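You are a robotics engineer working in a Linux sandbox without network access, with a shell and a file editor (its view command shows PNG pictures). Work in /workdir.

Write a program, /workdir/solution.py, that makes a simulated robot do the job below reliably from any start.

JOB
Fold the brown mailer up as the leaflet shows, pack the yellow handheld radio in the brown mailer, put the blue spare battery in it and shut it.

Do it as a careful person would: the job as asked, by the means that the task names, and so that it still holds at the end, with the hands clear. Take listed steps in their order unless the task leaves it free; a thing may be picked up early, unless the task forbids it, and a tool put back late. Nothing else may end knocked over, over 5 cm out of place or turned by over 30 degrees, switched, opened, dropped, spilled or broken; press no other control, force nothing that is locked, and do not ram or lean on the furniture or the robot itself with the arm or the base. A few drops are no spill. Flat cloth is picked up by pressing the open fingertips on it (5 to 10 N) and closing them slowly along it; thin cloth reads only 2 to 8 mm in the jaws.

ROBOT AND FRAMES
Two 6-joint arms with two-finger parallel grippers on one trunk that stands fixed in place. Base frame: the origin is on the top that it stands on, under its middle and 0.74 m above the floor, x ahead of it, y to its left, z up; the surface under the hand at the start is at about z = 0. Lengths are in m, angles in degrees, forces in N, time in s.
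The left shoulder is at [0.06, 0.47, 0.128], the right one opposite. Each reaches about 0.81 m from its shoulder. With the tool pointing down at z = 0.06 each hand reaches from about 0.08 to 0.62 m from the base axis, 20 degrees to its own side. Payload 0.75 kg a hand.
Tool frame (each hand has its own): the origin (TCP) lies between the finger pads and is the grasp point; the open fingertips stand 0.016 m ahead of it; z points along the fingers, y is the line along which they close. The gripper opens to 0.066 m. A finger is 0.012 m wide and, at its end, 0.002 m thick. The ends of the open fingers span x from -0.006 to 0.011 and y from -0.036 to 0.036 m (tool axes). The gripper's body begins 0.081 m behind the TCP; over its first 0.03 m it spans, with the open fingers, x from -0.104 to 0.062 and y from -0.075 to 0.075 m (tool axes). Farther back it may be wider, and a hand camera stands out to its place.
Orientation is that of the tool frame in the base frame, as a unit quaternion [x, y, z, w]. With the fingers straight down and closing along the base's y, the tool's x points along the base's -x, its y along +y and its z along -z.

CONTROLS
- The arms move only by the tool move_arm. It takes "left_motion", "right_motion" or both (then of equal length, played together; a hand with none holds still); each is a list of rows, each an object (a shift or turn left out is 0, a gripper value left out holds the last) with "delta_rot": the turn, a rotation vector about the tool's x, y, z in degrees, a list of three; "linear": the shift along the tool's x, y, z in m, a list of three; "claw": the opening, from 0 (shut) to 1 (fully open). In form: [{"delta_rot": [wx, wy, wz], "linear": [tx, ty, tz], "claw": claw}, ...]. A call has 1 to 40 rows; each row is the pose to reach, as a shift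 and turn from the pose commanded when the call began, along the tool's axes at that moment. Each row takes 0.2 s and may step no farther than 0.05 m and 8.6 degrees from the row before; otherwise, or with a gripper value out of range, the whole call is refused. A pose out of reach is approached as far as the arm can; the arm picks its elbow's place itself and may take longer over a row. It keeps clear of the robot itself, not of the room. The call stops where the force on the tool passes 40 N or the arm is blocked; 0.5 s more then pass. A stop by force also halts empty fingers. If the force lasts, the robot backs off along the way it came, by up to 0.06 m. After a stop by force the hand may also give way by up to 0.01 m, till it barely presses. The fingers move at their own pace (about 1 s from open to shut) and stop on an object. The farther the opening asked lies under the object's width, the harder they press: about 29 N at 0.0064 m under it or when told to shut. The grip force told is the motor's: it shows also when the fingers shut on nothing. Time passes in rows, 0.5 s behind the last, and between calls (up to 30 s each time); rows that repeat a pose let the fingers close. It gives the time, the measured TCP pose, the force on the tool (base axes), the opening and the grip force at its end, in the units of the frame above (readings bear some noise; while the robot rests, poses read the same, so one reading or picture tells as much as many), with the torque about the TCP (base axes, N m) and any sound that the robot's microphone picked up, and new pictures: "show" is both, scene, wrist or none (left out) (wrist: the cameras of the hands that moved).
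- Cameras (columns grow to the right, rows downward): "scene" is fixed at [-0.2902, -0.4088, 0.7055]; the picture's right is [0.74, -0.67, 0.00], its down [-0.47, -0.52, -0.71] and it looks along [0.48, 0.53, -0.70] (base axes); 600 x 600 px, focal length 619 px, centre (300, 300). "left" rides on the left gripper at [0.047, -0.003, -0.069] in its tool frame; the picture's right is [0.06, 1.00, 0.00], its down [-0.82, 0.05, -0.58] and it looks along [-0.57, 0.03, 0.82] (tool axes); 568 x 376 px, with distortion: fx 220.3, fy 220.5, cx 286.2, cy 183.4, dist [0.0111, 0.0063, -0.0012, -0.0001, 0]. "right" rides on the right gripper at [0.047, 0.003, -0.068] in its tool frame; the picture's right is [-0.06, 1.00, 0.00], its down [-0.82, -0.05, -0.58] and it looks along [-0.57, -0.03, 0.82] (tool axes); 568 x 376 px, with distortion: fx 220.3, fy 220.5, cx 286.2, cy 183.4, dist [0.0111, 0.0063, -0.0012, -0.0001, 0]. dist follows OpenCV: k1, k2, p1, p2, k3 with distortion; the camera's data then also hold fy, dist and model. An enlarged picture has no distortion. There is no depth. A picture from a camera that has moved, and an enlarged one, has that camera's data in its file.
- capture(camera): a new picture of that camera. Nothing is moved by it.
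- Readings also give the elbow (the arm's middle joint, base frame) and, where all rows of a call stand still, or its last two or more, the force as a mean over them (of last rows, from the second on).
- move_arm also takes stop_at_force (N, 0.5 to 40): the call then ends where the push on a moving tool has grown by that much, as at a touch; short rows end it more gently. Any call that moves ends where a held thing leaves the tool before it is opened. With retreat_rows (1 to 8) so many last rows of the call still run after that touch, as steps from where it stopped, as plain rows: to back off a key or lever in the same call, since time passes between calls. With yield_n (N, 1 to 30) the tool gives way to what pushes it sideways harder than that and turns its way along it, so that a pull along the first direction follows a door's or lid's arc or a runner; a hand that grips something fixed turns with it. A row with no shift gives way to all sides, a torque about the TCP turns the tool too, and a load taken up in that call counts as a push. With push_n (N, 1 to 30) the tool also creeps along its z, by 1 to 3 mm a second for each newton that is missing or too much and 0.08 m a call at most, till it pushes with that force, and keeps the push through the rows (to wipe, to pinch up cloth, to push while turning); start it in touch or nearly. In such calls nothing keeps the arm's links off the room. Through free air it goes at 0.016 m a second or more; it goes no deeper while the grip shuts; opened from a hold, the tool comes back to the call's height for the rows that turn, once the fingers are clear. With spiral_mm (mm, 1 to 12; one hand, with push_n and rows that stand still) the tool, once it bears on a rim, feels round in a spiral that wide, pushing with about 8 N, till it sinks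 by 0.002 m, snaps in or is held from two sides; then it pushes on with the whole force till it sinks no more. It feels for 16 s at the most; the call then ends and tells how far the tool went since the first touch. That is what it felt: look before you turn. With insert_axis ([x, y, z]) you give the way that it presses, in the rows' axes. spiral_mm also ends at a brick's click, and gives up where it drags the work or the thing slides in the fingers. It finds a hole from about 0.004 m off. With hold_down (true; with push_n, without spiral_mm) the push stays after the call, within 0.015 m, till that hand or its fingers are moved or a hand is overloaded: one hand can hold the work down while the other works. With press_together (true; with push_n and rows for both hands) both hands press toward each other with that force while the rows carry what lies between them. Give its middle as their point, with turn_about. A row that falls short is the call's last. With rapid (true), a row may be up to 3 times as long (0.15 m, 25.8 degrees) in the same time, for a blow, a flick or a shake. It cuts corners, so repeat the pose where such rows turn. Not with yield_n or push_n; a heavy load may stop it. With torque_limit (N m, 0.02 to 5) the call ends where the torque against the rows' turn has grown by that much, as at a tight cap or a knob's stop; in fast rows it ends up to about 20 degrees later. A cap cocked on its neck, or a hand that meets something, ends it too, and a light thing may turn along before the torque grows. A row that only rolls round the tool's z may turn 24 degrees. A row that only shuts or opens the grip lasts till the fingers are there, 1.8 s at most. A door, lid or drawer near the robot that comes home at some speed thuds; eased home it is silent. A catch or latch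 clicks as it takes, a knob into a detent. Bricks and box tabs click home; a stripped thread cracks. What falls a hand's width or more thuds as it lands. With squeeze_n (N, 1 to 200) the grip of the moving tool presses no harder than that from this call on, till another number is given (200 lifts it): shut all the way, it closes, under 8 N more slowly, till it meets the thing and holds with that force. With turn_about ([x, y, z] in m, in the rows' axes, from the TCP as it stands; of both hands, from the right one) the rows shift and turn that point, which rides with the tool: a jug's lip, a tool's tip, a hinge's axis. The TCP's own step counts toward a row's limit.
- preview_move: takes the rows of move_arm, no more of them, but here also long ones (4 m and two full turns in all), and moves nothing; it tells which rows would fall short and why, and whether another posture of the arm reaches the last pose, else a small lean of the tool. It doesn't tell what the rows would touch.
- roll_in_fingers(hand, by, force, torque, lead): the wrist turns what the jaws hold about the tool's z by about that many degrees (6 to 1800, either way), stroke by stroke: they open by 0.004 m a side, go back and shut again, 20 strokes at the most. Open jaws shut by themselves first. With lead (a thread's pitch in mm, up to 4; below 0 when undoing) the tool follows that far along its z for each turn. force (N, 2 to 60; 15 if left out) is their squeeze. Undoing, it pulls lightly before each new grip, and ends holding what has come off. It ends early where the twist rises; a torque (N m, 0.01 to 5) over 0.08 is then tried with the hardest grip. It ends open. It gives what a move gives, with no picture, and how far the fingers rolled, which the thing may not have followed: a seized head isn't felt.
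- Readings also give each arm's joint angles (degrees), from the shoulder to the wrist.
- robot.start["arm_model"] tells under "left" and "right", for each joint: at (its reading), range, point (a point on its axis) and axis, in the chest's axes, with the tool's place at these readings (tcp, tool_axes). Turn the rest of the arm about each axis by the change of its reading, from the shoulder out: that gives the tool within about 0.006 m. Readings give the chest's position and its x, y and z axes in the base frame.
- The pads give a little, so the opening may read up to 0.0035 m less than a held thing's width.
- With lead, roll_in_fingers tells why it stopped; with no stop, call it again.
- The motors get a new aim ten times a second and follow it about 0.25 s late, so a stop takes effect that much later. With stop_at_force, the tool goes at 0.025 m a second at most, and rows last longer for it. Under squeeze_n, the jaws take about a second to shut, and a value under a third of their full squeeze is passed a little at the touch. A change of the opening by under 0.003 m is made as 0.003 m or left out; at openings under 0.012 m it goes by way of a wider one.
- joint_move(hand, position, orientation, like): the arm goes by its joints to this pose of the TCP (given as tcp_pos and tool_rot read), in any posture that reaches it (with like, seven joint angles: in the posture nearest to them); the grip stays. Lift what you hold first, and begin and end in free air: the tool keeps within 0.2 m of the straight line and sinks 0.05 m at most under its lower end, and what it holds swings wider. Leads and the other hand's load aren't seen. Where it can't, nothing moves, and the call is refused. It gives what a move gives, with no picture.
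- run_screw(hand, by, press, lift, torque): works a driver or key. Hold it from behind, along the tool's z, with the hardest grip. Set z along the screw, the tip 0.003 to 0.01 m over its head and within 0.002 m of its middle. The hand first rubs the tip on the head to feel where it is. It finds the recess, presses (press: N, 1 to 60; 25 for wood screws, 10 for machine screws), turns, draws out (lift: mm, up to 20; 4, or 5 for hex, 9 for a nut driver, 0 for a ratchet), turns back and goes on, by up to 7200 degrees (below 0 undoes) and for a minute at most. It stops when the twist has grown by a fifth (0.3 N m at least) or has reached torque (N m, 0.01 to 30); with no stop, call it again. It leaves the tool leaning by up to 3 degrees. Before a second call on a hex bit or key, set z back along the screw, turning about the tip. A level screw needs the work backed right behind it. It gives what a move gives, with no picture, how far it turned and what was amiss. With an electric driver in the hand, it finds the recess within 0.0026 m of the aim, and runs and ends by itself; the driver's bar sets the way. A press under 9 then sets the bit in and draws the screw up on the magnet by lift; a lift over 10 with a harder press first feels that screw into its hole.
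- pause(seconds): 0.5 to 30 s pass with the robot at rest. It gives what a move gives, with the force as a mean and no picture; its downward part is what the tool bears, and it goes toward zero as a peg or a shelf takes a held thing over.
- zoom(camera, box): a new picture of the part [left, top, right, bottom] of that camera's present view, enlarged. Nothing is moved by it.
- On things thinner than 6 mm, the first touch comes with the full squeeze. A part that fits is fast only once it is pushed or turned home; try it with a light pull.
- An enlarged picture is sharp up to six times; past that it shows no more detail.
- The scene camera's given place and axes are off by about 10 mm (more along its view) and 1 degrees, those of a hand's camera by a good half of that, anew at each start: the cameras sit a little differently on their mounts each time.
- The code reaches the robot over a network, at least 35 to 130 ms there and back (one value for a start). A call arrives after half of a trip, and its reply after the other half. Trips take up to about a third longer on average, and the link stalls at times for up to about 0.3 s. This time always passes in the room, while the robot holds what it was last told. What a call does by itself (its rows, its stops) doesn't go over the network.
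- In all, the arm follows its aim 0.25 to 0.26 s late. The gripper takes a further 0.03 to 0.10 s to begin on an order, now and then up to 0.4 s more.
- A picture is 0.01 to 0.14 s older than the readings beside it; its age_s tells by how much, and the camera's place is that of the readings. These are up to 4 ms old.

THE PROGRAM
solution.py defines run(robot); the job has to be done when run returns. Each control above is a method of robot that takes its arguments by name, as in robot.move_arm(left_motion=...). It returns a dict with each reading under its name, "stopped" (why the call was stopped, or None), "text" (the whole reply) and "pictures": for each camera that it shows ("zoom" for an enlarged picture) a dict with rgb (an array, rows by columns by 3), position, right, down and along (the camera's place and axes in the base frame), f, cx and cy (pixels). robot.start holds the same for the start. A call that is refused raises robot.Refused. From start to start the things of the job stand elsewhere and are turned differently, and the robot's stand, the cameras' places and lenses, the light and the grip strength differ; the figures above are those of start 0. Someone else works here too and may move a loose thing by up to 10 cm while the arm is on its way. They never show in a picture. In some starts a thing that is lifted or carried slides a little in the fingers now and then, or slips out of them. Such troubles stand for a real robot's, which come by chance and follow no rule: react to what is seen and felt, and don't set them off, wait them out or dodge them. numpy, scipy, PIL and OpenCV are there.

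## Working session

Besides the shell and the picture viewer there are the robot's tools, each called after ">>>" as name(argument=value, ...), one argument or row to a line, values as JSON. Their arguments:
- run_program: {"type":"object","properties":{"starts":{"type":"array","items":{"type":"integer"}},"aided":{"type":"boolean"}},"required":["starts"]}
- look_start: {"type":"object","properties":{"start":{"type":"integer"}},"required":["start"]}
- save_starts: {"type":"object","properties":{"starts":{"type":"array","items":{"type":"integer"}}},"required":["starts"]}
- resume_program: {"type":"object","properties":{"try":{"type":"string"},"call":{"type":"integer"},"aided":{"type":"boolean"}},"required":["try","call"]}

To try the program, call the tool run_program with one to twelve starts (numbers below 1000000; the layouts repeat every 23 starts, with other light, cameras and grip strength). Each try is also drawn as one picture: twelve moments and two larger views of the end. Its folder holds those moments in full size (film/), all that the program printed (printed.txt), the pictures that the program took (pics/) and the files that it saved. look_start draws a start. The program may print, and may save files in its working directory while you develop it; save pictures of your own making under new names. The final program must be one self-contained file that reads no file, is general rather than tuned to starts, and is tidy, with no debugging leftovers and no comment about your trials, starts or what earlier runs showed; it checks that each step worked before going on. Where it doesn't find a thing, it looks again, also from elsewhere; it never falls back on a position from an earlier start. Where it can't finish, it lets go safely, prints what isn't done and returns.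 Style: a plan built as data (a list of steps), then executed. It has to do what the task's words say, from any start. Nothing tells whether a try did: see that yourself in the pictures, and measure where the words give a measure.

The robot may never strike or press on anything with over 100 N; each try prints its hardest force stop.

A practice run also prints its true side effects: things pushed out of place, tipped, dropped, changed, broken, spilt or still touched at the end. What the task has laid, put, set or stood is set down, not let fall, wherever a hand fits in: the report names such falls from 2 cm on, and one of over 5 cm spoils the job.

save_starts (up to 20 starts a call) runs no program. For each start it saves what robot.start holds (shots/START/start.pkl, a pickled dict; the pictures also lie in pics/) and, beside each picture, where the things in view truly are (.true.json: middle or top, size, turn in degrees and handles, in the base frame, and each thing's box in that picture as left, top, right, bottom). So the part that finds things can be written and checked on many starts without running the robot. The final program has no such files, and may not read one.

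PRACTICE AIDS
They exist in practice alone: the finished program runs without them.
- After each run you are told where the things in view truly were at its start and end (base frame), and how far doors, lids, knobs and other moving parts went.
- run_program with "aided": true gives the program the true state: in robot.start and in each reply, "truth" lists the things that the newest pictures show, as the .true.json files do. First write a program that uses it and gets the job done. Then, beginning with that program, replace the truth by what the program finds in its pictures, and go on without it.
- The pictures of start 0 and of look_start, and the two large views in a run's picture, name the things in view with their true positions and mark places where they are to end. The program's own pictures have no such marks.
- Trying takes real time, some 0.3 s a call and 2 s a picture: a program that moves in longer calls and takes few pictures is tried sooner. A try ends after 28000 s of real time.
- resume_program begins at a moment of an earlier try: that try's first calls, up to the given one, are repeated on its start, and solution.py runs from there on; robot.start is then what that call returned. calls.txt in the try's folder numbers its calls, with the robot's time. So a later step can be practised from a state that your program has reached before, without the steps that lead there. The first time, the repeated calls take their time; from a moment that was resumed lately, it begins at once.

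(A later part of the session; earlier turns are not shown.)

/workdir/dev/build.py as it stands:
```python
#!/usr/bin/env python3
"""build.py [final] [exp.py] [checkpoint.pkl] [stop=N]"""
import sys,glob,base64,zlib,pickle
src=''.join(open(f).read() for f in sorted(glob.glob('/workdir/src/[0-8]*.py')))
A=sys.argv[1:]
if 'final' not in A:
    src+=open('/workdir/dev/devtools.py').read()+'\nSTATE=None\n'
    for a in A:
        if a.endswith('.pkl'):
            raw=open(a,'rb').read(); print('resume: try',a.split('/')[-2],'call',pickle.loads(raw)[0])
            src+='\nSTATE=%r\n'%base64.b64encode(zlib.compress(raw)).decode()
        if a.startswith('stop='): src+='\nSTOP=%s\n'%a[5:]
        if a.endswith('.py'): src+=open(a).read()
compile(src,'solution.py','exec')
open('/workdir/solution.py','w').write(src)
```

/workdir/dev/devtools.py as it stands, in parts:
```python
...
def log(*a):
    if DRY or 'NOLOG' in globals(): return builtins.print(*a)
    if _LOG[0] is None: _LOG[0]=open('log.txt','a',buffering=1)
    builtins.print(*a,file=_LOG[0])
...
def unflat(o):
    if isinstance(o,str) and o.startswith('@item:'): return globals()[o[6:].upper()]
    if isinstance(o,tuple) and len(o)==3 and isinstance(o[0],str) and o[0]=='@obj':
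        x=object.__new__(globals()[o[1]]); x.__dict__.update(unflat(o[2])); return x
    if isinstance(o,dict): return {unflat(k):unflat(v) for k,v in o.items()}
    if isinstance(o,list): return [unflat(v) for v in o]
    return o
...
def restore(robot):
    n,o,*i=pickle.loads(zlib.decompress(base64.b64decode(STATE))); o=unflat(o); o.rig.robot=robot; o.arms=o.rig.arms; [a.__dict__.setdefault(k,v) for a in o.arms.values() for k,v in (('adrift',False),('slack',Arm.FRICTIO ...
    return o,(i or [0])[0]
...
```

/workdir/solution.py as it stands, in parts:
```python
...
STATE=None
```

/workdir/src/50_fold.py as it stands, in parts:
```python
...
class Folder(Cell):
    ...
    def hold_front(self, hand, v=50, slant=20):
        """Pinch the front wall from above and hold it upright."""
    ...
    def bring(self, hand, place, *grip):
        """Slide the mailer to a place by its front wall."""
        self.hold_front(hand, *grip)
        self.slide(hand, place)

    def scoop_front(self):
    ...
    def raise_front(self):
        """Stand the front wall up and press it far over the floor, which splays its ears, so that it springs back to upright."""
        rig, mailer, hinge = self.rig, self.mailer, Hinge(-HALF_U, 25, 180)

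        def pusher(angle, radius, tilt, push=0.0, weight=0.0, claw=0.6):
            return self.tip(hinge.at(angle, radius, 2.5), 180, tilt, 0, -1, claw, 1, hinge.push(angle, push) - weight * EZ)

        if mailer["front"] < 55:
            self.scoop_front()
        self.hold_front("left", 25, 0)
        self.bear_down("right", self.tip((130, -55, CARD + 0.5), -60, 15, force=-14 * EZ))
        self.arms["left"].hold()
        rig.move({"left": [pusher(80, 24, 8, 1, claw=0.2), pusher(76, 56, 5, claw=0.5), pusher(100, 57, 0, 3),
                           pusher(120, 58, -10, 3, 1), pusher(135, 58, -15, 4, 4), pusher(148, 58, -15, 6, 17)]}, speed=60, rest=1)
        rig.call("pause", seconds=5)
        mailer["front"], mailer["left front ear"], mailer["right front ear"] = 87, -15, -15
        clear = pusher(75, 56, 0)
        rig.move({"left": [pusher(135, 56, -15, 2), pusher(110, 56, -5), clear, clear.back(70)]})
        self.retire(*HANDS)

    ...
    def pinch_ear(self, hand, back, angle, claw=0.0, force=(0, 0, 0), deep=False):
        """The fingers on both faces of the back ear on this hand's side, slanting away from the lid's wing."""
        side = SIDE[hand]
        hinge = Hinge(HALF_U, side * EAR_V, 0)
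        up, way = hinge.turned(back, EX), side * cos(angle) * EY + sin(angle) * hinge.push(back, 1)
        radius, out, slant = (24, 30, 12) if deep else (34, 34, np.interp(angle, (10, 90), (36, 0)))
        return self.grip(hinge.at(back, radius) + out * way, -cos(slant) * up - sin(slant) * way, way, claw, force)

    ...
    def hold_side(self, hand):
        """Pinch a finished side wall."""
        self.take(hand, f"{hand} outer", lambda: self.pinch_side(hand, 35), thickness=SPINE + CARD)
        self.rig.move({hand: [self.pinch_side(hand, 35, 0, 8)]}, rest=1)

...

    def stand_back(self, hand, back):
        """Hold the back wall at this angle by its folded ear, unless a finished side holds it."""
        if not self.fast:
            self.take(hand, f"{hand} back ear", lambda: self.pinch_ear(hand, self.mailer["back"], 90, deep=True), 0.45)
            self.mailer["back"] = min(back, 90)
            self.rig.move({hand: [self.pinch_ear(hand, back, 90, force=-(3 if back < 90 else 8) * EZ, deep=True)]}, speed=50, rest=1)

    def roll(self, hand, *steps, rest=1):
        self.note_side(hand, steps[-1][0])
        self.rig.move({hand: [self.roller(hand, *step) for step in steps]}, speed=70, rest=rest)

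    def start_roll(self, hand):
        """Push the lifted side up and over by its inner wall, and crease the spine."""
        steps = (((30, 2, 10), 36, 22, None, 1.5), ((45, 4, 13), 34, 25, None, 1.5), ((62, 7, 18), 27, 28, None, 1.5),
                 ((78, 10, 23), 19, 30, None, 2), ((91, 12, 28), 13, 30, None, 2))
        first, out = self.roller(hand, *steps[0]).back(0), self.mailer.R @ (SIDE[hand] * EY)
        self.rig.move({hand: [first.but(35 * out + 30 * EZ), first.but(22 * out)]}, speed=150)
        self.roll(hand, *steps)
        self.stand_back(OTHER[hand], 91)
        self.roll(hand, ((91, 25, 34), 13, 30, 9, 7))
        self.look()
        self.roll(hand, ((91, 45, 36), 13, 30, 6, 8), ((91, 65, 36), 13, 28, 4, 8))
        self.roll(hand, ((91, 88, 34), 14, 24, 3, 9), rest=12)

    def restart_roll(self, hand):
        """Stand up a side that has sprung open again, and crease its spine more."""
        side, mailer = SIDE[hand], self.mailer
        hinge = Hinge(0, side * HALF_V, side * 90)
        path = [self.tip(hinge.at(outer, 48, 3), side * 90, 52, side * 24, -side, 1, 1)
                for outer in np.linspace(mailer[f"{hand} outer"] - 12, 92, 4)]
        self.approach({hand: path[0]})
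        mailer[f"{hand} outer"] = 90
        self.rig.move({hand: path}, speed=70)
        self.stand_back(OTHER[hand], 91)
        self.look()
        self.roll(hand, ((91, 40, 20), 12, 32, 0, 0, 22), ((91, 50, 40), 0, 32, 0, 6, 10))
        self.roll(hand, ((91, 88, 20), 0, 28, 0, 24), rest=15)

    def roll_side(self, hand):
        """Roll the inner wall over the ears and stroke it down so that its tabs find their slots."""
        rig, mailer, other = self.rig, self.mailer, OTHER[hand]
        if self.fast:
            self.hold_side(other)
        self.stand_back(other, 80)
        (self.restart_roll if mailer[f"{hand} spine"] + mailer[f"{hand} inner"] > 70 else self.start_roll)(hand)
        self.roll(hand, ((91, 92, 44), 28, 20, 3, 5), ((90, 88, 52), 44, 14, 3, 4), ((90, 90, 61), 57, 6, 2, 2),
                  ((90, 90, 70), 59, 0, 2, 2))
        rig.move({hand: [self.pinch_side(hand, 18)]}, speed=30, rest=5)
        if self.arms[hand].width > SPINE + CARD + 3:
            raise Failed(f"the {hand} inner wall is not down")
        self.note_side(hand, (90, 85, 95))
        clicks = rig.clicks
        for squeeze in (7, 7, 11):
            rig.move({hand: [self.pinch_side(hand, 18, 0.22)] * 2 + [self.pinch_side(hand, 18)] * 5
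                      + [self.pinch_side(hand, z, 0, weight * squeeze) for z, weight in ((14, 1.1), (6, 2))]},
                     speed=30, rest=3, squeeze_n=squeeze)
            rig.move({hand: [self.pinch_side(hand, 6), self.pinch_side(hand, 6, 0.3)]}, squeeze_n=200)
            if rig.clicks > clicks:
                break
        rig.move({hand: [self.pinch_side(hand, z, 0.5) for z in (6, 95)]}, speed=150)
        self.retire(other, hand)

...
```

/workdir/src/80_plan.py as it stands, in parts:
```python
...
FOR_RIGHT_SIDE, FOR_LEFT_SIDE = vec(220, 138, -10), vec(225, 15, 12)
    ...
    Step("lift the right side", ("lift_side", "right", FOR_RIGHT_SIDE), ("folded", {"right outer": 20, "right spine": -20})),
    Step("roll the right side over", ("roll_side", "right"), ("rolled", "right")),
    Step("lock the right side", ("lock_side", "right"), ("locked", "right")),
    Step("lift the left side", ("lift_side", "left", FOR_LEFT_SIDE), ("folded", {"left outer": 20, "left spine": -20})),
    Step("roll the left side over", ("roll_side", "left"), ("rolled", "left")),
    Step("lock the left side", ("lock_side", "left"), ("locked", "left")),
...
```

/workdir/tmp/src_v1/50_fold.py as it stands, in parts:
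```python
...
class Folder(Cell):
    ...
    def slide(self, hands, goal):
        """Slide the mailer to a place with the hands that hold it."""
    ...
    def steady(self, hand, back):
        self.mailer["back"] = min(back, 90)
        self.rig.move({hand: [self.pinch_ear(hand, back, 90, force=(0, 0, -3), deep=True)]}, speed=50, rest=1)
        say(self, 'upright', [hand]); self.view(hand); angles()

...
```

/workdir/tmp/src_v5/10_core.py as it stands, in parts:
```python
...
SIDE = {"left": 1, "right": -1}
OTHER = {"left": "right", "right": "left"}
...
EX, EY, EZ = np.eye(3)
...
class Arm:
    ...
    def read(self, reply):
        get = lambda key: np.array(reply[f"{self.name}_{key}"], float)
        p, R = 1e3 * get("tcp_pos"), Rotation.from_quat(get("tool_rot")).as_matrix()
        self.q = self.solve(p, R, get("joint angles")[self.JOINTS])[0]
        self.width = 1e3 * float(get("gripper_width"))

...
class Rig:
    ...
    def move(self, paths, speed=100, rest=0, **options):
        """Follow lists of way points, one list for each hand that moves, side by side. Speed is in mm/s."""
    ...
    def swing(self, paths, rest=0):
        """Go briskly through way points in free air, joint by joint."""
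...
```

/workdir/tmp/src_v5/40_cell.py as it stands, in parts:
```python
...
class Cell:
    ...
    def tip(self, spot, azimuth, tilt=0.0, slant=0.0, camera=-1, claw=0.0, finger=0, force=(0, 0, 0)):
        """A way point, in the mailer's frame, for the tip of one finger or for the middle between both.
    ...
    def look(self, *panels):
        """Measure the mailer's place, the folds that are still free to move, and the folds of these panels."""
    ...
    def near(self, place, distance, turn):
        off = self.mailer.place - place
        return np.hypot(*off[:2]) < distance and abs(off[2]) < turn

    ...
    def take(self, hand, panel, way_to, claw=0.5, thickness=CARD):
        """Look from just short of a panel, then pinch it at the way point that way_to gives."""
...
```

```bash
cd /workdir && for s in 15 8; do echo "--- $s"; awk '/^## Trouble with the step .roll/{n++} n==1||n==2' runs/064_start$s/log.txt | grep -v 'take<\|bear_down\|retire\|withdraw\|recover~' | cut -c1-190 | head -30; done; awk '/^== 1[9]/,/^== 21/' runs/064_start13/log.txt | cut -c1-190
```

```text
--- 15
## Trouble with the step 'roll the right side over': a move was stopped: stopped in row 6 (right hand): the force on the tool passed its limit at 40 N (the readings are from after the stop);
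219 LOOK recover [216. 150. -17.]->[213. 157. -20.] front=83 back=73 lid=-53 161:332/157:344/211:406 > 
223 LOOK rolled [213. 157. -20.]->[212. 158. -21.] front=85 back=71 lid=-51 Router=53 Rtop=4 Rinner=61 277:441/188:365/233:391 OUTLINE+12157 > 
230 stand_back<roll_side l[27,88,29]e[-2,1,-2]F[3,-2,0]w2 > back=80
231 start_roll<roll_side r[1,-222,49]e[1,0,-2]F[1,-2,1]w0 > 
232 roll<start_roll r[0,-82,85]e[0,0,1]F[1,-5,0]w0 > Rinner=32 Router=68 Rtop=54
233 stand_back<start_roll l[22,89,23]e[-1,1,-2]F[3,0,6]w2 > back=91 Rbe=88
234 roll<start_roll r[1,-76,79]e[1,1,-2]F[-1,6,5]w27 > Rinner=45 Router=46 Rtop=74
236 LOOK start_roll<roll_side [214. 157. -21.]->[209. 117. -13.] front=80 back=58 lid=-28 1:106/104:387 OUTLINE+1879 > 
237 roll<start_roll r[-3,-79,55]e[-3,-9,-14]F[0,-6,1]w28 > mai[213,153,2,-18,0] Lbe=87 Rbe=84 Router=19 Rtop=83
238 roll<start_roll r[-2,-80,46]e[-2,-10,-16]F[-1,-2,2]w28 > Router=13 Rtop=92
239 roll<roll_side r[-1,-62,13]e[-1,-1,1]F[0,-5,2]w32 > Rbe=116 Rfe=102 Router=1 Rtop=132
240 roll_side r[-1,-86,20]e[-1,2,2]F[1,8,0]w0 > Rbe=89 Rfe=98 Rinner=40 Rtop=122
241 roll_side r[-1,-87,8]e[-1,1,2]F[0,2,19]w0 > Rbe=110 Rfe=108 Rinner=30 Rtop=150
242 roll_side r[-1,-84,8]e[-1,4,2]F[0,3,5]w19 > mai[212,151,2,-18,0] Rinner=32 Rtop=148
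243 roll_side r[-1,-89,7]e[-1,-1,1]F[0,-2,20]w0 > Rinner=28 Rtop=152
244 roll_side r[-1,-85,8]e[-1,3,2]F[0,3,6]w20 > 
245 roll_side r[-1,-90,8]e[-1,-2,2]F[-1,-2,32]w0 > 
246 roll_side r[-2,-87,8]e[-2,1,2]F[-1,2,5]w19 > Rinner=30 Rtop=150
247 roll_side r[-2,-88,96]e[-2,-1,1]F[0,0,-3]w33 > Lbe=85 Rbe=108 Rfe=106 Rinner=35 Rtop=145
252 LOOK rolled [209. 117. -13.]->[215. 153. -17.] front=81 back=73 lid=-53 Router=18 Rtop=27 Rinner=85 196:352/236:394/218:391 OUTLINE+45086 > 
## Trouble with the step 'roll the right side over': it is not seen to have worked.
262 LOOK recover [215. 153. -17.]->[214. 153. -17.] front=81 back=72 lid=-51 206:366/175:362/217:392 > 
266 LOOK rolled [214. 153. -17.]->[215. 154. -17.] front=81 back=73 lid=-53 Router=20 Rtop=31 Rinner=80 198:372/244:378/215:391 > 
273 stand_back<roll_side l[28,87,29]e[0,0,-1]F[3,-2,1]w2 > back=80
   !! 274 ["right hand out of reach, approached as far as the arm can: row 6 (row 6: the arm would meet the robot's body; short by 0.012 m and 5.0 degrees)"]
274 approach<restart_roll~ r[8,-180,60]e[13,-32,49]F[-2,5,-2]w66 > 
275 restart_roll<roll_side r[30,-134,103]e[30,-42,53]F[1,-5,1]w66 > 
276 stand_back<restart_roll l[23,87,24]e[0,0,-1]F[3,-2,6]w2 > back=90
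278 LOOK restart_roll<roll_side [216. 154. -17.]->[217. 157. -17.] front=81 back=89 lid=-50 109:303/179:380 OUTLINE+2848 > 
--- 8
## Trouble with the step 'roll the right side over': it is not seen to have worked.
251 LOOK recover [215. 141. -15.]->[214. 142. -15.] front=84 back=72 lid=-50 269:422/212:352/295:498 OUTLINE+786 > 
255 LOOK rolled [214. 142. -15.]->[215. 142. -15.] front=83 back=73 lid=-52 Router=52 Rtop=48 Rinner=82 240:365/245:378/270:496 > 
262 stand_back<roll_side l[29,87,29]e[0,0,-2]F[4,-2,0]w2 > back=80
   !! 263 ["right hand out of reach, approached as far as the arm can: row 7 (row 7: the arm would meet the robot's body; short by 0.032 m and 11.0 degrees)"]
263 approach<restart_roll~ r[-7,-175,78]e[-2,-37,41]F[-1,5,-1]w66 > 
264 restart_roll<roll_side r[6,-135,96]e[6,-43,47]F[1,-4,0]w66 > 
265 stand_back<restart_roll l[24,88,23]e[0,0,-2]F[2,-2,6]w2 > back=91 Rbe=87
267 LOOK restart_roll<roll_side [215. 141. -15.]->[216. 141. -15.] front=83 back=91 lid=-52 100:271/282:484 > 
268 roll<restart_roll r[8,-130,108]e[8,-46,35]F[-2,6,-1]w8 > 
269 roll<restart_roll r[3,-147,69]e[3,-65,0]F[-1,0,2]w10 > 
270 roll<roll_side r[10,-103,67]e[10,-41,55]F[0,-5,6]w32 > Rfe=82 Rinner=78 Router=48 Rtop=42
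271 roll_side r[8,-128,68]e[8,-40,50]F[0,7,0]w0 > Rinner=71 Router=40 Rtop=38
272 roll_side r[5,-138,35]e[5,-51,29]F[0,-1,3]w0 > mai[213,146,2,-15,0] Lbe=90 Rfe=88 Rinner=91 Router=17 Rtop=58
273 roll_side r[5,-135,38]e[5,-47,32]F[0,3,-1]w20 > Rbe=94 Rfe=94 Rinner=97 Router=20 Rtop=56
274 roll_side r[4,-139,34]e[4,-51,28]F[1,0,2]w0 > Rbe=85 Rinner=94 Router=13 Rtop=49
275 roll_side r[4,-136,39]e[4,-49,33]F[0,-2,-2]w20 > Rbe=92 Rinner=98 Router=20 Rtop=53
276 roll_side r[3,-147,18]e[3,-60,12]F[0,-1,3]w0 > Rbe=85 Router=0 Rtop=47
277 roll_side r[6,-137,38]e[6,-50,32]F[0,1,-1]w20 > Rinner=94 Router=16 Rtop=52
278 roll_side r[12,-131,145]e[12,-43,50]F[1,0,-2]w33 > Rinner=71 Rtop=38
284 LOOK rolled [216. 141. -15.]->[214. 144. -15.] front=84 back=74 lid=-52 Router=25 Rtop=16 Rinner=91 256:387/260:386/286:497 OUTLINE+15116 > 
## Trouble with the step 'roll the right side over': it is not seen to have worked.
294 LOOK recover [214. 144. -15.]->[214. 145. -16.] front=85 back=72 lid=-50 287:401/214:370/305:497 OUTLINE+824 > 
298 LOOK rolled [214. 145. -16.]->[214. 144. -15.] front=84 back=74 lid=-52 Router=25 Rtop=17 Rinner=89 305:435/266:382/293:497 > 
305 stand_back<roll_side l[28,88,28]e[-1,1,-2]F[3,-2,-2]w2 > back=80
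   !! 306 ["right hand out of reach, approached as far as the arm can: row 7 (row 7: the arm would meet the robot's body; short by 0.043 m and 14.0 degrees)"]
306 approach<restart_roll~ r[0,-180,62]e[5,-33,46]F[-1,4,-1]w66 > 
307 restart_roll<roll_side r[20,-130,103]e[20,-38,53]F[1,-5,-1]w66 > 
308 stand_back<restart_roll l[24,89,22]e[0,2,-3]F[4,-1,4]w2 > back=91
310 LOOK restart_roll<roll_side [215. 144. -16.]->[216. 145. -15.] front=84 back=91 lid=-52 107:290/262:483 > 
== 19 pack the radio call 330 t 564 > back=89 bat[37,-251,19,-91,0] mai[203,3,2,69,0] front=90 Lbe=90 Lfe=90 Linner=89 Lwing=93 Louter=90 Ltop=90 lid=-30 Rbe=90 Rfe=90 Rinner=90 Rwing=93 Rou
331 pack~ l[377,68,203]e[-2,2,-1]F[0,-4,1]w66 > 
332 sight<seek~ r[-246,-38,227]e[-2,-1,-3]F[3,-1,2]w66 > 
333 FIND radio 10.0 [ 132. -236.  -85.] 0.27 > 
333 FIND radio 10.0 [ 132. -236.  -85.] 0.27 > 
334 sight<seek~ r[-248,-17,128]e[-1,2,-2]F[0,0,2]w66 > 
335 FIND radio 10.0 [ 131. -236.  -85.] 0.40 > 
335 FIND radio 10.0 [ 131. -236.  -85.] 0.40 > 
336 sight<seek~ r[-245,-16,63]e[3,2,-2]F[0,1,2]w66 > 
337 FIND radio 10.0 [ 131. -236.  -85.] 0.42 > 
337 FIND radio 10.0 [ 131. -236.  -85.] 0.42 > 
338 pick<pack r[-247,-17,41]e[0,2,-1]F[0,-1,0]w66 > 
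341 pick<pack r[-245,-18,21]e[2,0,1]F[1,0,2]w49 > 
342 pick<pack r[-246,-18,96]e[1,0,0]F[0,-1,-4]w49 > rad[137,-251,96,-85,0]
343 pack r[1,15,85]e[1,-1,2]F[-8,0,-3]w49 > rad[206,4,84,-20,1]
346 set_down<pack r[-2,16,15]e[-2,0,1]F[-2,-2,10]w49 > rad[205,2,14,-20,0]
347 set_down<pack r[-1,16,54]e[-1,0,0]F[0,0,-4]w56 > rad[204,0,14,-20,0]
348 packed r[-14,1,117]e[1,1,2]F[1,0,-2]w66 > 
349 FIND radio 3.0 [187.   4. -20.] 0.49 > 
350 packed r[-108,3,131]e[2,3,1]F[5,0,0]w66 > 
== 20 put the spare battery in call 350 t 594 > 
351 pack~ l[379,71,201]e[1,5,-3]F[-1,-1,1]w66 > 
352 sight<seek~ r[-245,-38,227]e[-1,-1,-3]F[4,1,2]w66 > 
353 FIND battery 10.0 [  35. -252.   89.] 0.45 > 
353 FIND battery 10.0 [  35. -252.   89.] 0.45 > 
354 sight<seek~ r[-298,68,129]e[-3,2,-1]F[3,1,2]w66 > 
355 FIND battery 10.0 [  32. -252.  -92.] 0.38 > 
355 FIND battery 10.0 [  32. -252.  -92.] 0.38 > 
356 sight<seek~ r[-298,69,65]e[-1,1,0]F[1,-2,2]w66 > 
357 FIND battery 10.0 [  32. -253.  -91.] 0.40 > 
357 FIND battery 10.0 [  32. -253.  -92.] 0.40 > 
358 pick<pack r[-299,70,36]e[-1,2,-1]F[1,-1,0]w66 > 
361 pick<pack r[-296,66,15]e[1,-2,0]F[-1,1,1]w43 > bat[39,-252,18,-92,0]
   !! 362 ['stopped in row 3 (right hand): the held thing left the tool; the commanded pose is now the measured one']
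362 pick<pack r[-296,66,93]e[1,-3,3]F[-2,-1,-2]w33 > 
## Trouble with the step 'put the spare battery in': the battery slipped out of the right hand.
365 withdraw<recover l[380,71,270]e[1,0,-1]F[0,4,-3]w66 > 
366 withdraw<recover r[-296,64,161]e[0,-1,-2]F[-1,1,-3]w33 > 
367 withdraw<recover~ l[379,36,224]e[1,2,0]F[0,1,2]w66 > 
368 withdraw<recover~ r[-261,83,223]e[-1,-1,-1]F[-2,-3,-2]w33 > 
369 recover~ l[91,38,236]e[1,-1,0]F[3,3,-2]w66 r[-94,-28,234]e[-1,1,-1]F[-4,0,-2]w66 > 
372 LOOK recover [200.   2.  70.]->[200.   0.  70.] lid=-33 46:159/139:225/259:311 > 
373 retire<recover~ l[187,59,172]e[-2,0,2]F[-3,-3,2]w66 r[-135,-64,170]e[2,-2,0]F[5,0,1]w66 > tuck=46
374 packed r[-17,0,114]e[-2,0,-1]F[-6,0,-2]w66 > 
375 FIND battery 25.0 None -0.00 > 
376 packed r[-107,1,131]e[3,1,1]F[5,0,1]w66 > 
377 pack~ l[380,68,203]e[0,1,-1]F[0,-3,1]w66 > 
378 sight<seek~ r[-244,-37,231]e[-1,1,1]F[4,0,2]w66 > 
379 FIND battery 10.0 [  37. -252.   88.] 0.45 > 
379 FIND battery 10.0 [  37. -252.   88.] 0.45 > 
380 sight<seek~ r[-293,64,129]e[0,-1,-1]F[3,0,1]w66 > 
381 FIND battery 10.0 [  35. -252.  -91.] 0.38 > 
381 FIND battery 10.0 [  35. -252.  -91.] 0.38 > 
382 sight<seek~ r[-296,66,63]e[-2,-1,-2]F[1,0,1]w66 > 
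383 FIND battery 10.0 [  34. -253.  -92.] 0.41 > 
383 FIND battery 10.0 [  34. -253.  -92.] 0.41 > 
384 pick<pack r[-297,66,36]e[-1,-1,-1]F[1,0,2]w66 > 
386 pick<pack r[-297,67,15]e[-1,1,0]F[0,1,2]w43 > bat[37,-251,18,-92,0]
387 pick<pack r[-296,66,89]e[-1,0,0]F[0,-1,-4]w43 > bat[38,-251,93,-92,0]
388 pack r[0,14,76]e[0,1,-1]F[-7,0,-2]w43 > bat[189,8,80,-20,1]
389 set_down<pack r[0,14,30]e[0,0,0]F[-2,0,6]w43 > bat[190,7,33,-20,0]
390 set_down<pack r[1,13,69]e[1,0,0]F[0,-1,-3]w49 > 
391 packed r[-12,1,116]e[3,1,1]F[5,0,0]w66 > 
392 FIND battery 25.0 [188.   6. -20.] 0.28 > 
393 packed r[-108,2,131]e[2,2,1]F[5,0,0]w66 > 
== 21 bring the lid over call 393 t 655 > 
```

```bash
cd /workdir && python3 - <<'EOF'
p='/workdir/src/50_fold.py'; s=open(p).read()
s=s.replace('''pusher(100, 57, 0, 3),
                           pusher(120, 58, -10, 3, 1), pusher(135, 58, -15, 4, 4), pusher(148, 58, -15, 6, 17)]}''','''pusher(100, 57, 0, 3),
                           pusher(120, 60, -10, 3), pusher(135, 62, -15, 4, 3), pusher(148, 62, -15, 6, 19)]}''')
a=s.index('    def stand_back(self'); b=s.index('    def roll(self')
s=s[:a]+'''    def steady(self, hand):
        """Hold the box by its finished side, or else by a back ear, with the back wall just short of upright.

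        If the wall leans out, its ear stands in the spine's way; if it leans in, the inner side wall lands on it.
        """
        if self.fast:
            self.hold_side(hand)
        else:
            self.take(hand, f"{hand} back ear", lambda: self.pinch_ear(hand, self.mailer["back"], 90, deep=True), 0.45)
            self.mailer["back"] = 87.5
            self.rig.move({hand: [self.pinch_ear(hand, 87.5, 90, force=-3 * EZ, deep=True)]}, speed=50, rest=1)

'''+s[b:]
s=s.replace('''        self.roll(hand, *steps)
        self.stand_back(OTHER[hand], 91)
        self.roll(hand, ((91, 25, 34), 13, 30, 9, 7))
''','''        self.roll(hand, *steps, ((91, 25, 34), 13, 30, 9, 7))
''')
a=s.index('    def restart_roll(self'); b=s.index('        self.roll(hand, ((91, 92, 44)')
s=s[:a]+'''    def restart_roll(self, hand):
        """Sweep a side that has sprung open upright again between the open fingers, and crease its spine more."""
        side = SIDE[hand]
        path = [self.tip((0, side * v, z), side * 90, tilt, 0, -side, claw, -1)
                for v, z, tilt, claw in ((150, 110, 34, 1), (145, 82, 36, 1), (85, 82, 36, 1), (70, 83, 34, 0.75))]
        self.rig.swing({hand: path[:1]})
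        self.rig.move({hand: path[1:]}, speed=70)
        self.roll(hand, ((91, 40, 20), 12, 32, 0, 0))
        self.look()
        self.roll(hand, ((91, 40, 20), 6, 32, 0, 0), ((91, 50, 40), 0, 32, 0, 6))
        self.roll(hand, ((91, 88, 20), 0, 28, 0, 20), rest=15)

    def roll_side(self, hand, place):
        """Roll the inner wall over the ears and stroke it down so that its tabs find their slots."""
        rig, mailer, other = self.rig, self.mailer, OTHER[hand]
        if not self.near(place, 12, 6):
            self.bring(other, place)
        self.steady(other)
        (self.restart_roll if mailer[f"{hand} outer"] > 42 else self.start_roll)(hand)
'''+s[b:]
s=s.replace('''        self.hold_front(hand, *grip)
        self.slide(hand, place)
''','''        self.hold_front(hand, *grip)
        self.slide(hand, place)
''')
open(p,'w').write(s)
p='/workdir/src/80_plan.py'; s=open(p).read()
s=s.replace('("roll_side", "right")','("roll_side", "right", FOR_RIGHT_SIDE)').replace('("roll_side", "left")','("roll_side", "left", FOR_LEFT_SIDE)')
open(p,'w').write(s)
EOF
cat src/60_shut.py; python3 dev/build.py runs/064_start8/ck_10.pkl stop=12
```

```text
# ---------------------------------------------------------------- the lid

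class Closer(Folder):
    """The moves that fold the lid's flaps and shut it."""

    TUCK_GRIPS = {"left": (35, 20), "right": (54, 38)}

    def lid_spot(self, rise, along, v=0.0, tuck=0.0, radius=0.0, off=0.0):
        """A point along the lid and, at this fold of the tuck flap, along the flap and off its outer face."""
        way = lambda angle: vec(cos(angle), 0, sin(angle))
        hinge = Hinge(HALF_U, v, 0).at(self.mailer["back"], WALL)
        return hinge + along * way(rise) + radius * way(rise + tuck) + off * way(rise + tuck - 90)

    def note_lid(self, rise, tuck):
        self.mailer["lid"], self.mailer["tuck"] = rise - self.mailer["back"], tuck

    def pinch_tuck(self, hand, rise, tuck=0.0, weight=0.0, grip=None):
        """The fingers on both faces of the tuck flap, reaching in over its corner and pushing toward the lid's hinge."""
        side, (v, slant) = SIDE[hand], grip or self.TUCK_GRIPS[hand]
        force = -weight * vec(cos(rise), 0, sin(rise))
        return self.tip(self.lid_spot(rise, LID, side * v, tuck, 22), 180, rise + tuck - 90, -side * slant, -side, 0, 0, force)

    def stand_lid(self, hand, place):
        """Hold the lid upright by its tuck flap with this hand, and free the other."""
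        mailer, other = self.mailer, OTHER[hand]
        if self.arms[hand].held == "tuck":
            return
        if hand == "left":
            self.stand_lid("right", place)
        else:
            self.bring("left", place, 30)
            self.retire("right")
        self.take(hand, "tuck", lambda: self.pinch_tuck(hand, mailer.rise, mailer["tuck"]), 0.7)
        paths = {hand: [self.pinch_tuck(hand, rise) for rise in np.linspace(mailer.rise, 88, 4)] + [self.pinch_tuck(hand, 88, 0, 8)]}
        if self.arms[other].held == "tuck":
            paths[other] = [self.pinch_tuck(other, 88)]
        self.note_lid(88, 0)
        self.rig.move(paths, rest=1)
        self.release(other)

    def fold_wing(self, hand, place):
        """Sweep the wing on this hand's side in."""
        side, name, mailer = SIDE[hand], f"{hand} wing", self.mailer

        def finger(angle, force=0.0, spare=0):
            inward = vec(-sin(mailer.rise), 0, cos(mailer.rise))
            way, normal = side * cos(angle) * EY + sin(angle) * inward, side * sin(angle) * EY - cos(angle) * inward
            off, tilt = np.interp(angle, (0, 45, 90, 160), (12, 12, 7, 6)), np.interp(angle, (0, 90, 150), (-8, 0, 16))
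            spot = self.lid_spot(mailer.rise, 58, side * WING_V) + 41 * way + (off + spare) * normal
            return self.tip(spot, 180, tilt, -side * 30, -side, force=-force * normal)

        self.stand_lid(OTHER[hand], place)
        first = finger(0, spare=12)
        self.rig.swing({hand: [finger(60, spare=40).back(50), first.back(60)]})
        mailer[name] = 160
        self.rig.move({hand: [first] + [finger(angle, 2) for angle in np.linspace(8, 160, 8)]}, speed=80, rest=1)
        self.rig.call("pause", seconds=3)
        mailer[name] = 92
        self.rig.move({hand: [finger(angle) for angle in (135, 110, 75)] + [finger(75).back(60)]}, speed=120, rest=1)

    def fold_tuck(self, place):
        """Lay the lid back while the pinched tuck flap stays upright."""
        rig, middle = self.rig, (14, 13)
        self.stand_lid("left", place)
        self.hold_front("right", 15, 14)
        first, second = self.pinch_tuck("left", 88), self.pinch_tuck("left", 70, grip=middle)
        self.note_lid(70, 0)
        rig.move({"left": [first, first.but(claw=0.2), second.but(claw=0.2), second]}, rest=2)
        for steps in (((52, 25), (35, 55), (24, 85), (20, 108)), ((30, 85), (42, 58))):
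            self.note_lid(*steps[-1])
            rig.move({"left": [self.pinch_tuck("left", *step, grip=middle) for step in steps]}, rest=3)
        self.release("left")
        self.note_lid(57, 44)
        self.retire("left")

    def set_box(self, place):
        """Turn the box so that the right hand is before it and the left hand behind it."""
        self.hold_front("right", 15, 14)
        self.rig.swing({"left": [self.aside("left")]})
        self.slide("right", place)
        self.retire(*HANDS)

    def push_tuck(self, rise, tuck, tilt, claw, force=0.0, way=None, spare=0.0):
        """The front finger on the outer face of the tuck flap, pushing square to it or in the given direction."""
        way = rise + tuck + 90 if way is None else way
        spot = self.lid_spot(rise, LID, 0, tuck, 34, 2.5 + spare)
        return self.tip(spot, 180, tilt, 0, -1, claw, 1, force * vec(cos(way), 0, sin(way)))

    def tip_lid(self):
        """Bring the lid forward over the box by bearing down on its tuck flap with the left hand."""
        mailer, rig = self.mailer, self.rig
        rise, tuck = mailer.rise, mailer["tuck"]
        first = self.push_tuck(rise, tuck, -18, 0, spare=12)
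        rig.swing({"left": [first.back(50).but(20 * EZ), first.back(35)], "right": [self.aside("right")]})
        steps = [(rise, tuck, -18, 0, 1)] + [step for step in (
            (62, 56, -18, 0, 2), (75, 64, -15, 0, 3), (95, 70, -15, 0, 3.5), (115, 70, -15, 0, 3.5), (132, 66, -15, 0, 3.5))
            if step[0] > rise]
        self.note_lid(132, 66)
        rig.move({"left": [first] + [self.push_tuck(*step) for step in steps]}, speed=80, rest=1)
        self.note_lid(97, 55)
        last = self.push_tuck(95, 40, -25, 0)
        rig.move({"left": [self.push_tuck(115, 55, -15, 0), last, last.but(mailer.R @ vec(50, 0, 30))]}, speed=150)
        self.retire(*HANDS)

    def shut_lid(self):
        """With the left hand behind the box, curl the tuck flap in with one finger and press the lid home with the other."""
        mailer, rig = self.mailer, self.rig
        rise, tuck, behind = mailer.rise, mailer["tuck"], mailer.R @ EX
        stop = self.tip((HALF_U + 3, 0, 48), 180, -38)
        first = self.push_tuck(rise, tuck, 10, 0.68, spare=10)
        rig.swing({"left": [stop.but(20 * behind).back(110), stop.but(20 * behind).back(20)]})
        rig.swing({"right": [first.back(60).but(mailer.R @ vec(-60, 0, 0)), first.back(25)]})
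        rig.move({"left": [stop.but(8 * behind), stop], "right": [first]}, speed=60, rest=1)
        steps = [(rise, tuck, 10, 1)] + [(max(rise, least), *rest) for least, *rest in (
            (116, 64, 14, 3), (127, 82, 18, 5), (132, 100, 22, 7), (138, 116, 24, 8), (147, 118, 24, 8), (156, 112, 24, 8))]
        ways = [self.push_tuck(rise, tuck, tilt, 0.68, force, rise + 175) for rise, tuck, tilt, force in steps]
        self.note_lid(156, 112)
        rig.move({"right": ways, "left": [stop.but(force=-0.6 * max(0, way.force @ behind) * behind) for way in ways]},
                 speed=50, rest=1)
        ways = [self.tip(self.lid_spot(rise, 62, off=2), 180, tilt, 0, -1, 1, -1, -weight * EZ)
                for rise, tilt, weight in ((159, 18, 5), (170, 8, 8), (180, 0, 10), (180, 0, 16))]
        self.note_lid(180, 90)
        rig.move({"right": ways, "left": [stop]}, speed=50, rest=3)
        self.leave(HANDS, 60)
        self.retire(*HANDS)
resume: try 064_start8 call 212
```

```bash
cd /workdir && python3 - <<'EOF'
p='dev/build.py'; s=open(p).read()
s=s.replace("+'\\nSTATE=None\\n'","+'\\nSTATE={}\\n'")
s=s.replace("src+='\\nSTATE=%r\\n'%base64.b64encode(zlib.compress(raw)).decode()","src+='\\nSTATE[%r]=%r\\n'%(a,base64.b64encode(zlib.compress(raw)).decode())")
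open(p,'w').write(s)
p='dev/devtools.py'; s=open(p).read()
s=s.replace("    n,o,*i=pickle.loads(zlib.decompress(base64.b64decode(STATE))); o=unflat(o);","""    import os
    key=list(STATE)[0]
    if len(STATE)>1:
        def when(k):
            n=pickle.loads(zlib.decompress(base64.b64decode(STATE[k])))[0]; return TIMES[k]
        key=min(STATE,key=lambda k:abs(when(k)-robot.start['time_s']))
    log('restored',key,robot.start.get('time_s'),os.getcwd())
    n,o,*i=pickle.loads(zlib.decompress(base64.b64decode(STATE[key]))); o=unflat(o);""")
open(p,'w').write(s)
EOF
grep -n "STATE" dev/dry.py dev/build.py; sed -n '210,213p' runs/064_start8/calls.txt | cut -c1-200; head -3 runs/064_start8/calls.txt | cut -c1-200
```

```text
dev/dry.py:1:"""dry.py [-v]: run solution.py kinematically from its STATE; prints joint ranges and clearances per move"""
dev/build.py:7:    src+=open('/workdir/dev/devtools.py').read()+'\nSTATE={}\n'
dev/build.py:11:            src+='\nSTATE[%r]=%r\n'%(a,base64.b64encode(zlib.compress(raw)).decode())
210 358.4 s capture
211 358.5 s capture
212 358.6 s capture
213 363.6 s move_arm
1 1.4 s joint_move
2 2.7 s joint_move
3 2.8 s capture
```

```bash
cd /workdir && python3 - <<'EOF'
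p='dev/build.py'; s=open(p).read()
s=s.replace("STATE={}\\n'","STATE={}; TIMES={}\\n'")
s=s.replace("            src+='\\nSTATE[%r]","            n=pickle.loads(raw)[0]; src+='\\nTIMES[%r]=%s\\n'%(a,[l.split()[1] for l in open(a.rsplit('/',1)[0]+'/calls.txt') if l.split()[0]==str(n)][0])\n            src+='\\nSTATE[%r]")
open(p,'w').write(s)
p='dev/devtools.py'; s=open(p).read()
s=s.replace("""        def when(k):
            n=pickle.loads(zlib.decompress(base64.b64decode(STATE[k])))[0]; return TIMES[k]
        key=min(STATE,key=lambda k:abs(when(k)-robot.start['time_s']))""","""        key=min(STATE,key=lambda k:abs(TIMES[k]-robot.start['time_s']))""")
s=s.replace("    log('restored',key,robot.start.get('time_s'),os.getcwd())\n","    log('restored',key)\n").replace("    import os\n","")
open(p,'w').write(s)
EOF
python3 dev/build.py runs/064_start8/ck_10.pkl runs/064_start15/ck_10.pkl runs/064_start5/ck_10.pkl stop=12; grep '^TIMES' solution.py
```

```text
resume: try 064_start8 call 212
resume: try 064_start15 call 193
resume: try 064_start5 call 192
TIMES['runs/064_start8/ck_10.pkl']=358.6
TIMES['runs/064_start15/ck_10.pkl']=323.7
TIMES['runs/064_start5/ck_10.pkl']=326.1
```

>>> resume_program(
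  try="064_start8",
  call=212,
  aided=true,
)

```text
start 8: the program ran to its end; ended at 407 s after 30 calls; force stops 0; side effects: none; picture: runs/065_start8/film.png
truly, at the start (base frame, m): brown mailer middle [0.142, 0.056, 0.002], turned -75.0 degrees; yellow handheld radio middle [0.213, -0.263, 0.021], turned -81.0 degrees; brown mailer inside top [0.146, 0.058, 0.003], turned -75.0 degrees; blue spare battery middle [0.112, -0.27, 0.019], turned -88.0 degrees; duster middle [0.352, 0.551, 0.018], its own corners [[0.282, 0.526, 0.001], [0.23, 0.578, 0.007], [0.5, 0.556, 0.001], [0.378, 0.436, 0.001]], 28% lying open; black job board middle [0.157, -0.265, 0.012], turned -84.0 degrees; brown mailer left lid wing middle [0.28, 0.202, 0.002], turned to 0.0 degrees (shut 90.0, open 0.0); brown mailer right inner wall middle [0.193, -0.131, 0.002], turned to 0.0 degrees (shut 90.0, open 0.0); brown mailer tuck flap middle [0.385, 0.123, 0.002], turned to -0.0 degrees (shut 90.0, open 0.0); brown mailer left back ear middle [0.194, 0.186, 0.002], turned to 0.0 degrees (shut 90.0, open 0.0); brown mailer right wall top middle [0.184, -0.097, 0.002], turned to 0.0 degrees (shut 90.0, open 0.0)
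truly, at the end (base frame, m): brown mailer middle [0.215, 0.143, 0.002], turned -104.0 degrees; yellow handheld radio middle [0.213, -0.263, 0.021], turned -81.0 degrees; brown mailer inside top [0.218, 0.142, 0.003], turned -104.0 degrees; blue spare battery middle [0.112, -0.27, 0.019], turned -88.0 degrees; brown mailer right lid wing middle [0.286, 0.019, 0.097], turned to -0.1 degrees (shut 90.0, open 0.0); brown mailer right wall top middle [0.194, 0.058, 0.067], turned to 90.0 degrees (shut 90.0, open 0.0); brown mailer left front ear middle [0.205, 0.237, 0.033], turned to 86.2 degrees (shut 90.0, open 0.0); brown mailer left lid wing middle [0.335, 0.22, 0.097], turned to 0.2 degrees (shut 90.0, open 0.0); brown mailer right back ear middle [0.224, 0.051, 0.033], turned to 89.5 degrees (shut 90.0, open 0.0); brown mailer right outer wall middle [0.193, 0.055, 0.034], turned to 89.6 degrees (shut 90.0, open 0.0); brown mailer left back ear middle [0.266, 0.222, 0.033], turned to 85.9 degrees (shut 90.0, open 0.0); brown mailer right inner wall middle [0.195, 0.061, 0.035], turned to 89.4 degrees (shut 90.0, open 0.0); brown mailer left wall top middle [0.252, 0.298, 0.002], turned to 0.0 degrees (shut 90.0, open 0.0); brown mailer left outer wall middle [0.244, 0.263, 0.002], turned to 0.0 degrees (shut 90.0, open 0.0); brown mailer right front ear middle [0.164, 0.065, 0.033], turned to 89.5 degrees (shut 90.0, open 0.0); brown mailer left inner wall middle [0.26, 0.332, 0.002], turned to -0.0 degrees (shut 90.0, open 0.0)
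truly, parts that move: brown mailer left lid wing turns from 90 (shut) to 0 (open) degrees: 0 at the start, -0.1 to 0.2 on the way, 0.2 at the end; brown mailer right inner wall turns from 90 (shut) to 0 (open) degrees: 0 at the start, -0.3 to 110.5 on the way, 89.4 at the end; brown mailer tuck flap turns from 90 (shut) to 0 (open) degrees: -0 at the start, -0 to 9.4 on the way, 0.9 at the end; brown mailer left back ear turns from 90 (shut) to 0 (open) degrees: 0 at the start, -8.3 to 147.8 on the way, 85.9 at the end; brown mailer right wall top turns from 90 (shut) to 0 (open) degrees: 0 at the start, -0.1 to 99.2 on the way, 90 at the end; brown mailer left inner wall turns from 90 (shut) to 0 (open) degrees: 0 at the start, -0.1 to 0 on the way, -0 at the end; brown mailer left wall top turns from 90 (shut) to 0 (open) degrees: 0 at the start, -0.1 to 0 on the way, 0 at the end; brown mailer left outer wall turns from 90 (shut) to 0 (open) degrees: -0 at the start, -0 to 0.6 on the way, 0 at the end
LEFT 11
```

>>> resume_program(
  try="064_start15",
  call=193,
  aided=true,
)

```text
start 15: the program ran to its end; ended at 372 s after 32 calls; force stops 0; side effects: none; picture: runs/066_start15/film.png
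truly, at the start (base frame, m): brown mailer middle [0.162, 0.095, 0.002], turned -56.0 degrees; yellow handheld radio middle [0.173, -0.256, 0.021], turned -78.0 degrees; brown mailer inside top [0.165, 0.097, 0.003], turned -56.0 degrees; blue spare battery middle [0.073, -0.27, 0.019], turned -85.0 degrees; brown mailer right lid wing middle [0.362, 0.105, 0.002], turned to 0.0 degrees (shut 90.0, open 0.0); brown mailer right back ear middle [0.295, 0.05, 0.002], turned to 0.0 degrees (shut 90.0, open 0.0); brown mailer right outer wall middle [0.231, -0.008, 0.002], turned to -0.0 degrees (shut 90.0, open 0.0); brown mailer right wall top middle [0.251, -0.037, 0.002], turned to 0.0 degrees (shut 90.0, open 0.0); mailer leaflet middle [0.549, 0.144, 0.133], turned -73.0 degrees; brown mailer lid middle [0.304, 0.191, 0.002], turned to -0.0 degrees (shut 90.0, open 0.0); brown mailer right inner wall middle [0.271, -0.067, 0.002], turned to 0.0 degrees (shut 90.0, open 0.0); brown mailer back wall middle [0.234, 0.143, 0.002], turned to -0.0 degrees (shut 90.0, open 0.0); brown mailer tuck flap middle [0.371, 0.236, 0.002], turned to -0.0 degrees (shut 90.0, open 0.0); brown mailer right front ear middle [0.153, -0.045, 0.002], turned to -0.0 degrees (shut 90.0, open 0.0); brown mailer left lid wing middle [0.246, 0.276, 0.002], turned to 0.0 degrees (shut 90.0, open 0.0); brown mailer left back ear middle [0.17, 0.235, 0.002], turned to 0.0 degrees (shut 90.0, open 0.0)
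truly, at the end (base frame, m): brown mailer middle [0.212, 0.142, 0.002], turned -106.0 degrees; yellow handheld radio middle [0.173, -0.256, 0.021], turned -78.0 degrees; brown mailer inside top [0.216, 0.141, 0.003], turned -106.0 degrees; blue spare battery middle [0.073, -0.27, 0.019], turned -85.0 degrees; brown mailer right lid wing middle [0.275, 0.015, 0.099], turned to 0.7 degrees (shut 90.0, open 0.0); brown mailer right wall top middle [0.187, 0.058, 0.067], turned to 88.9 degrees (shut 90.0, open 0.0); brown mailer left front ear middle [0.207, 0.236, 0.033], turned to 86.0 degrees (shut 90.0, open 0.0); brown mailer left lid wing middle [0.334, 0.214, 0.099], turned to 0.1 degrees (shut 90.0, open 0.0); brown mailer right back ear middle [0.216, 0.049, 0.033], turned to 89.5 degrees (shut 90.0, open 0.0); brown mailer right outer wall middle [0.186, 0.054, 0.034], turned to 89.6 degrees (shut 90.0, open 0.0); brown mailer left back ear middle [0.267, 0.218, 0.033], turned to 86.0 degrees (shut 90.0, open 0.0); brown mailer right inner wall middle [0.188, 0.061, 0.035], turned to 90.5 degrees (shut 90.0, open 0.0); brown mailer left wall top middle [0.257, 0.294, 0.002], turned to -0.0 degrees (shut 90.0, open 0.0); brown mailer left outer wall middle [0.247, 0.26, 0.002], turned to 0.0 degrees (shut 90.0, open 0.0); brown mailer right front ear middle [0.157, 0.066, 0.033], turned to 89.5 degrees (shut 90.0, open 0.0); brown mailer left inner wall middle [0.267, 0.328, 0.002], turned to -0.0 degrees (shut 90.0, open 0.0)
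truly, parts that move: brown mailer right lid wing turns from 90 (shut) to 0 (open) degrees: 0 at the start, 0 to 0.8 on the way, 0.7 at the end; brown mailer right back ear turns from 90 (shut) to 0 (open) degrees: 0 at the start, -4.7 to 144.7 on the way, 89.5 at the end; brown mailer right outer wall turns from 90 (shut) to 0 (open) degrees: -0 at the start, -0 to 90.4 on the way, 89.6 at the end; brown mailer right wall top turns from 90 (shut) to 0 (open) degrees: 0 at the start, 0 to 97.8 on the way, 88.9 at the end; brown mailer lid turns from 90 (shut) to 0 (open) degrees: -0 at the start, -96.4 to 82.8 on the way, -51 at the end; brown mailer right inner wall turns from 90 (shut) to 0 (open) degrees: 0 at the start, -0.1 to 109.1 on the way, 90.5 at the end; brown mailer back wall turns from 90 (shut) to 0 (open) degrees: -0 at the start, -0.1 to 137.9 on the way, 89.1 at the end; brown mailer tuck flap turns from 90 (shut) to 0 (open) degrees: -0 at the start, -0 to 9.3 on the way, 0.7 at the end
LEFT 11
```

```bash
cd /workdir && for d in runs/065* runs/066*; do echo "--- $d"; grep -v 'take<\|bear_down\|retire\|withdraw' $d/log.txt | cut -c1-180 | head -40; done
```

```text
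--- runs/065_start8
restored runs/064_start8/ck_10.pkl
== 10 roll the right side over call 212 t 0 > 
219 steady<roll_side l[25,87,26]e[-1,0,-1]F[3,-2,1]w2 > back=88
220 start_roll<roll_side r[0,-224,51]e[0,-2,0]F[1,-2,1]w0 > 
221 roll<start_roll r[-4,-77,81]e[-4,0,0]F[0,3,5]w28 > mai[219,145,2,-13,0] Lbe=92 Rbe=90 Rinner=23 Router=90 Rtop=26
223 LOOK start_roll<roll_side [221. 137. -12.]->[221. 143. -13.] front=84 back=88 lid=-51 39:94/333:503 > 
224 roll<start_roll r[0,-75,63]e[0,-4,-6]F[1,-5,6]w28 > Rtop=97
225 roll<start_roll r[0,-75,53]e[0,-5,-8]F[0,-1,6]w28 > Rfe=93 Rinner=44 Rtop=99
226 roll<roll_side r[0,-64,10]e[0,-2,-2]F[0,-7,1]w32 > mai[217,143,2,-12,0] Rfe=91 Rinner=61
227 roll_side r[-3,-89,13]e[-3,-1,-5]F[0,8,-2]w8 > mai[217,145,2,-14,1] Rinner=110 Rtop=70
   !! 228 ['heard: click, click']
228 roll_side r[-3,-89,5]e[-3,-2,-1]F[-1,2,17]w9 > front=88 Rinner=99 Rtop=81
229 roll_side r[-3,-90,5]e[-3,-3,-1]F[-1,-4,5]w19 > 
230 roll_side r[-1,-87,96]e[-1,1,1]F[-1,1,-2]w33 > mai[215,144,2,-14,0]
235 LOOK rolled [221. 143. -13.]->[217. 141. -14.] front=86 back=88 lid=-52 Router=90 Rtop=87 Rinner=96 230:353/233:369/332:543 > 
== 11 lock the right side call 235 t 399 > 
236 lock_side~ r[-1,-85,78]e[-1,1,0]F[0,1,1]w53 > 
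237 lock_side r[-1,-85,70]e[-1,1,1]F[0,2,29]w53 > Rinner=89 Rtop=91
238 lock_side r[0,-85,96]e[0,1,1]F[0,-1,-2]w53 > 
242 LOOK rolled<locked [217. 141. -14.]->[217. 140. -14.] front=86 back=88 lid=-52 Router=90 Rtop=90 Rinner=96 232:353/241:376/324:538 > 
== 12 lift the left side call 242 t 406 > 
== end call 242 t 406.5 back=88 bat[112,-270,19,-88,0] mai[215,143,2,-14,0] front=88 Lbe=86 Lfe=86 lid=-52 Rbe=90 Rfe=90 Rinner=89 Router=90 Rtop=90 rad[213,-263,21,-81,0]
## LEFT 11
--- runs/066_start15
restored runs/064_start15/ck_10.pkl
== 10 roll the right side over call 193 t 0 > 
200 steady<roll_side l[25,87,26]e[0,0,-1]F[3,-2,2]w2 > back=89 mai[219,134,2,-11,0]
201 start_roll<roll_side r[-1,-223,50]e[-1,-1,-1]F[1,0,2]w0 > 
202 roll<start_roll r[-4,-76,81]e[-4,1,0]F[-1,1,5]w28 > mai[214,144,2,-16,0] Lbe=94 Rbe=91 Rinner=18 Router=90 Rtop=28
204 LOOK start_roll<roll_side [221. 138. -12.]->[219. 147. -15.] front=77 back=100 lid=2 5:13/133:357 OUTLINE+4258 > 
205 roll<start_roll r[4,-74,64]e[4,-4,-5]F[1,-5,6]w28 > Rinner=21 Rtop=94
206 roll<start_roll r[1,-75,50]e[1,-5,-11]F[0,-1,4]w28 > Rbe=89 Rfe=89 Rinner=49 Rtop=97
207 roll<roll_side r[-1,-63,11]e[-1,-1,-1]F[0,-8,1]w30 > Rinner=62
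208 roll_side r[-1,-89,15]e[-1,-2,-3]F[1,9,-1]w9 > Rinner=109 Rtop=71
   !! 209 ['heard: click, click']
209 roll_side r[-1,-90,4]e[-1,-3,-2]F[0,-1,18]w9 > mai[212,143,2,-16,0] front=88 Rinner=98 Rtop=82
210 roll_side r[-1,-91,4]e[-1,-3,-2]F[-1,-2,9]w18 > 
211 roll_side r[-3,-87,95]e[-3,0,0]F[0,0,-2]w33 > 
216 LOOK rolled [219. 147. -15.]->[213. 147. -16.] front=88 back=67 lid=-5 Router=88 Rtop=92 Rinner=94 171:416/145:381/201:426 OUTLINE+31572 > 
== 11 lock the right side call 216 t 362 > 
217 lock_side~ r[-2,-82,90]e[-2,4,12]F[0,2,2]w53 > 
220 lock_side r[1,-85,70]e[1,1,1]F[-1,7,35]w53 > Rinner=92 Rtop=88
221 lock_side r[1,-90,85]e[1,-4,-10]F[-1,-1,-2]w53 > Rinner=90
225 LOOK rolled<locked [213. 147. -16.]->[213. 145. -16.] front=88 back=87 lid=-49 Router=88 Rtop=96 Rinner=90 281:443/194:393/257:431 > 
== 12 lift the left side call 225 t 372 > 
== end call 225 t 371.6 back=89 bat[73,-270,19,-85,0] mai[212,142,2,-16,0] front=88 Lbe=86 Lfe=86 lid=-51 Rbe=90 Rfe=90 Rinner=90 Rwing=1 Router=90 Rtop=89 tuck=1 rad[173,-256,21,-
## LEFT 11
```

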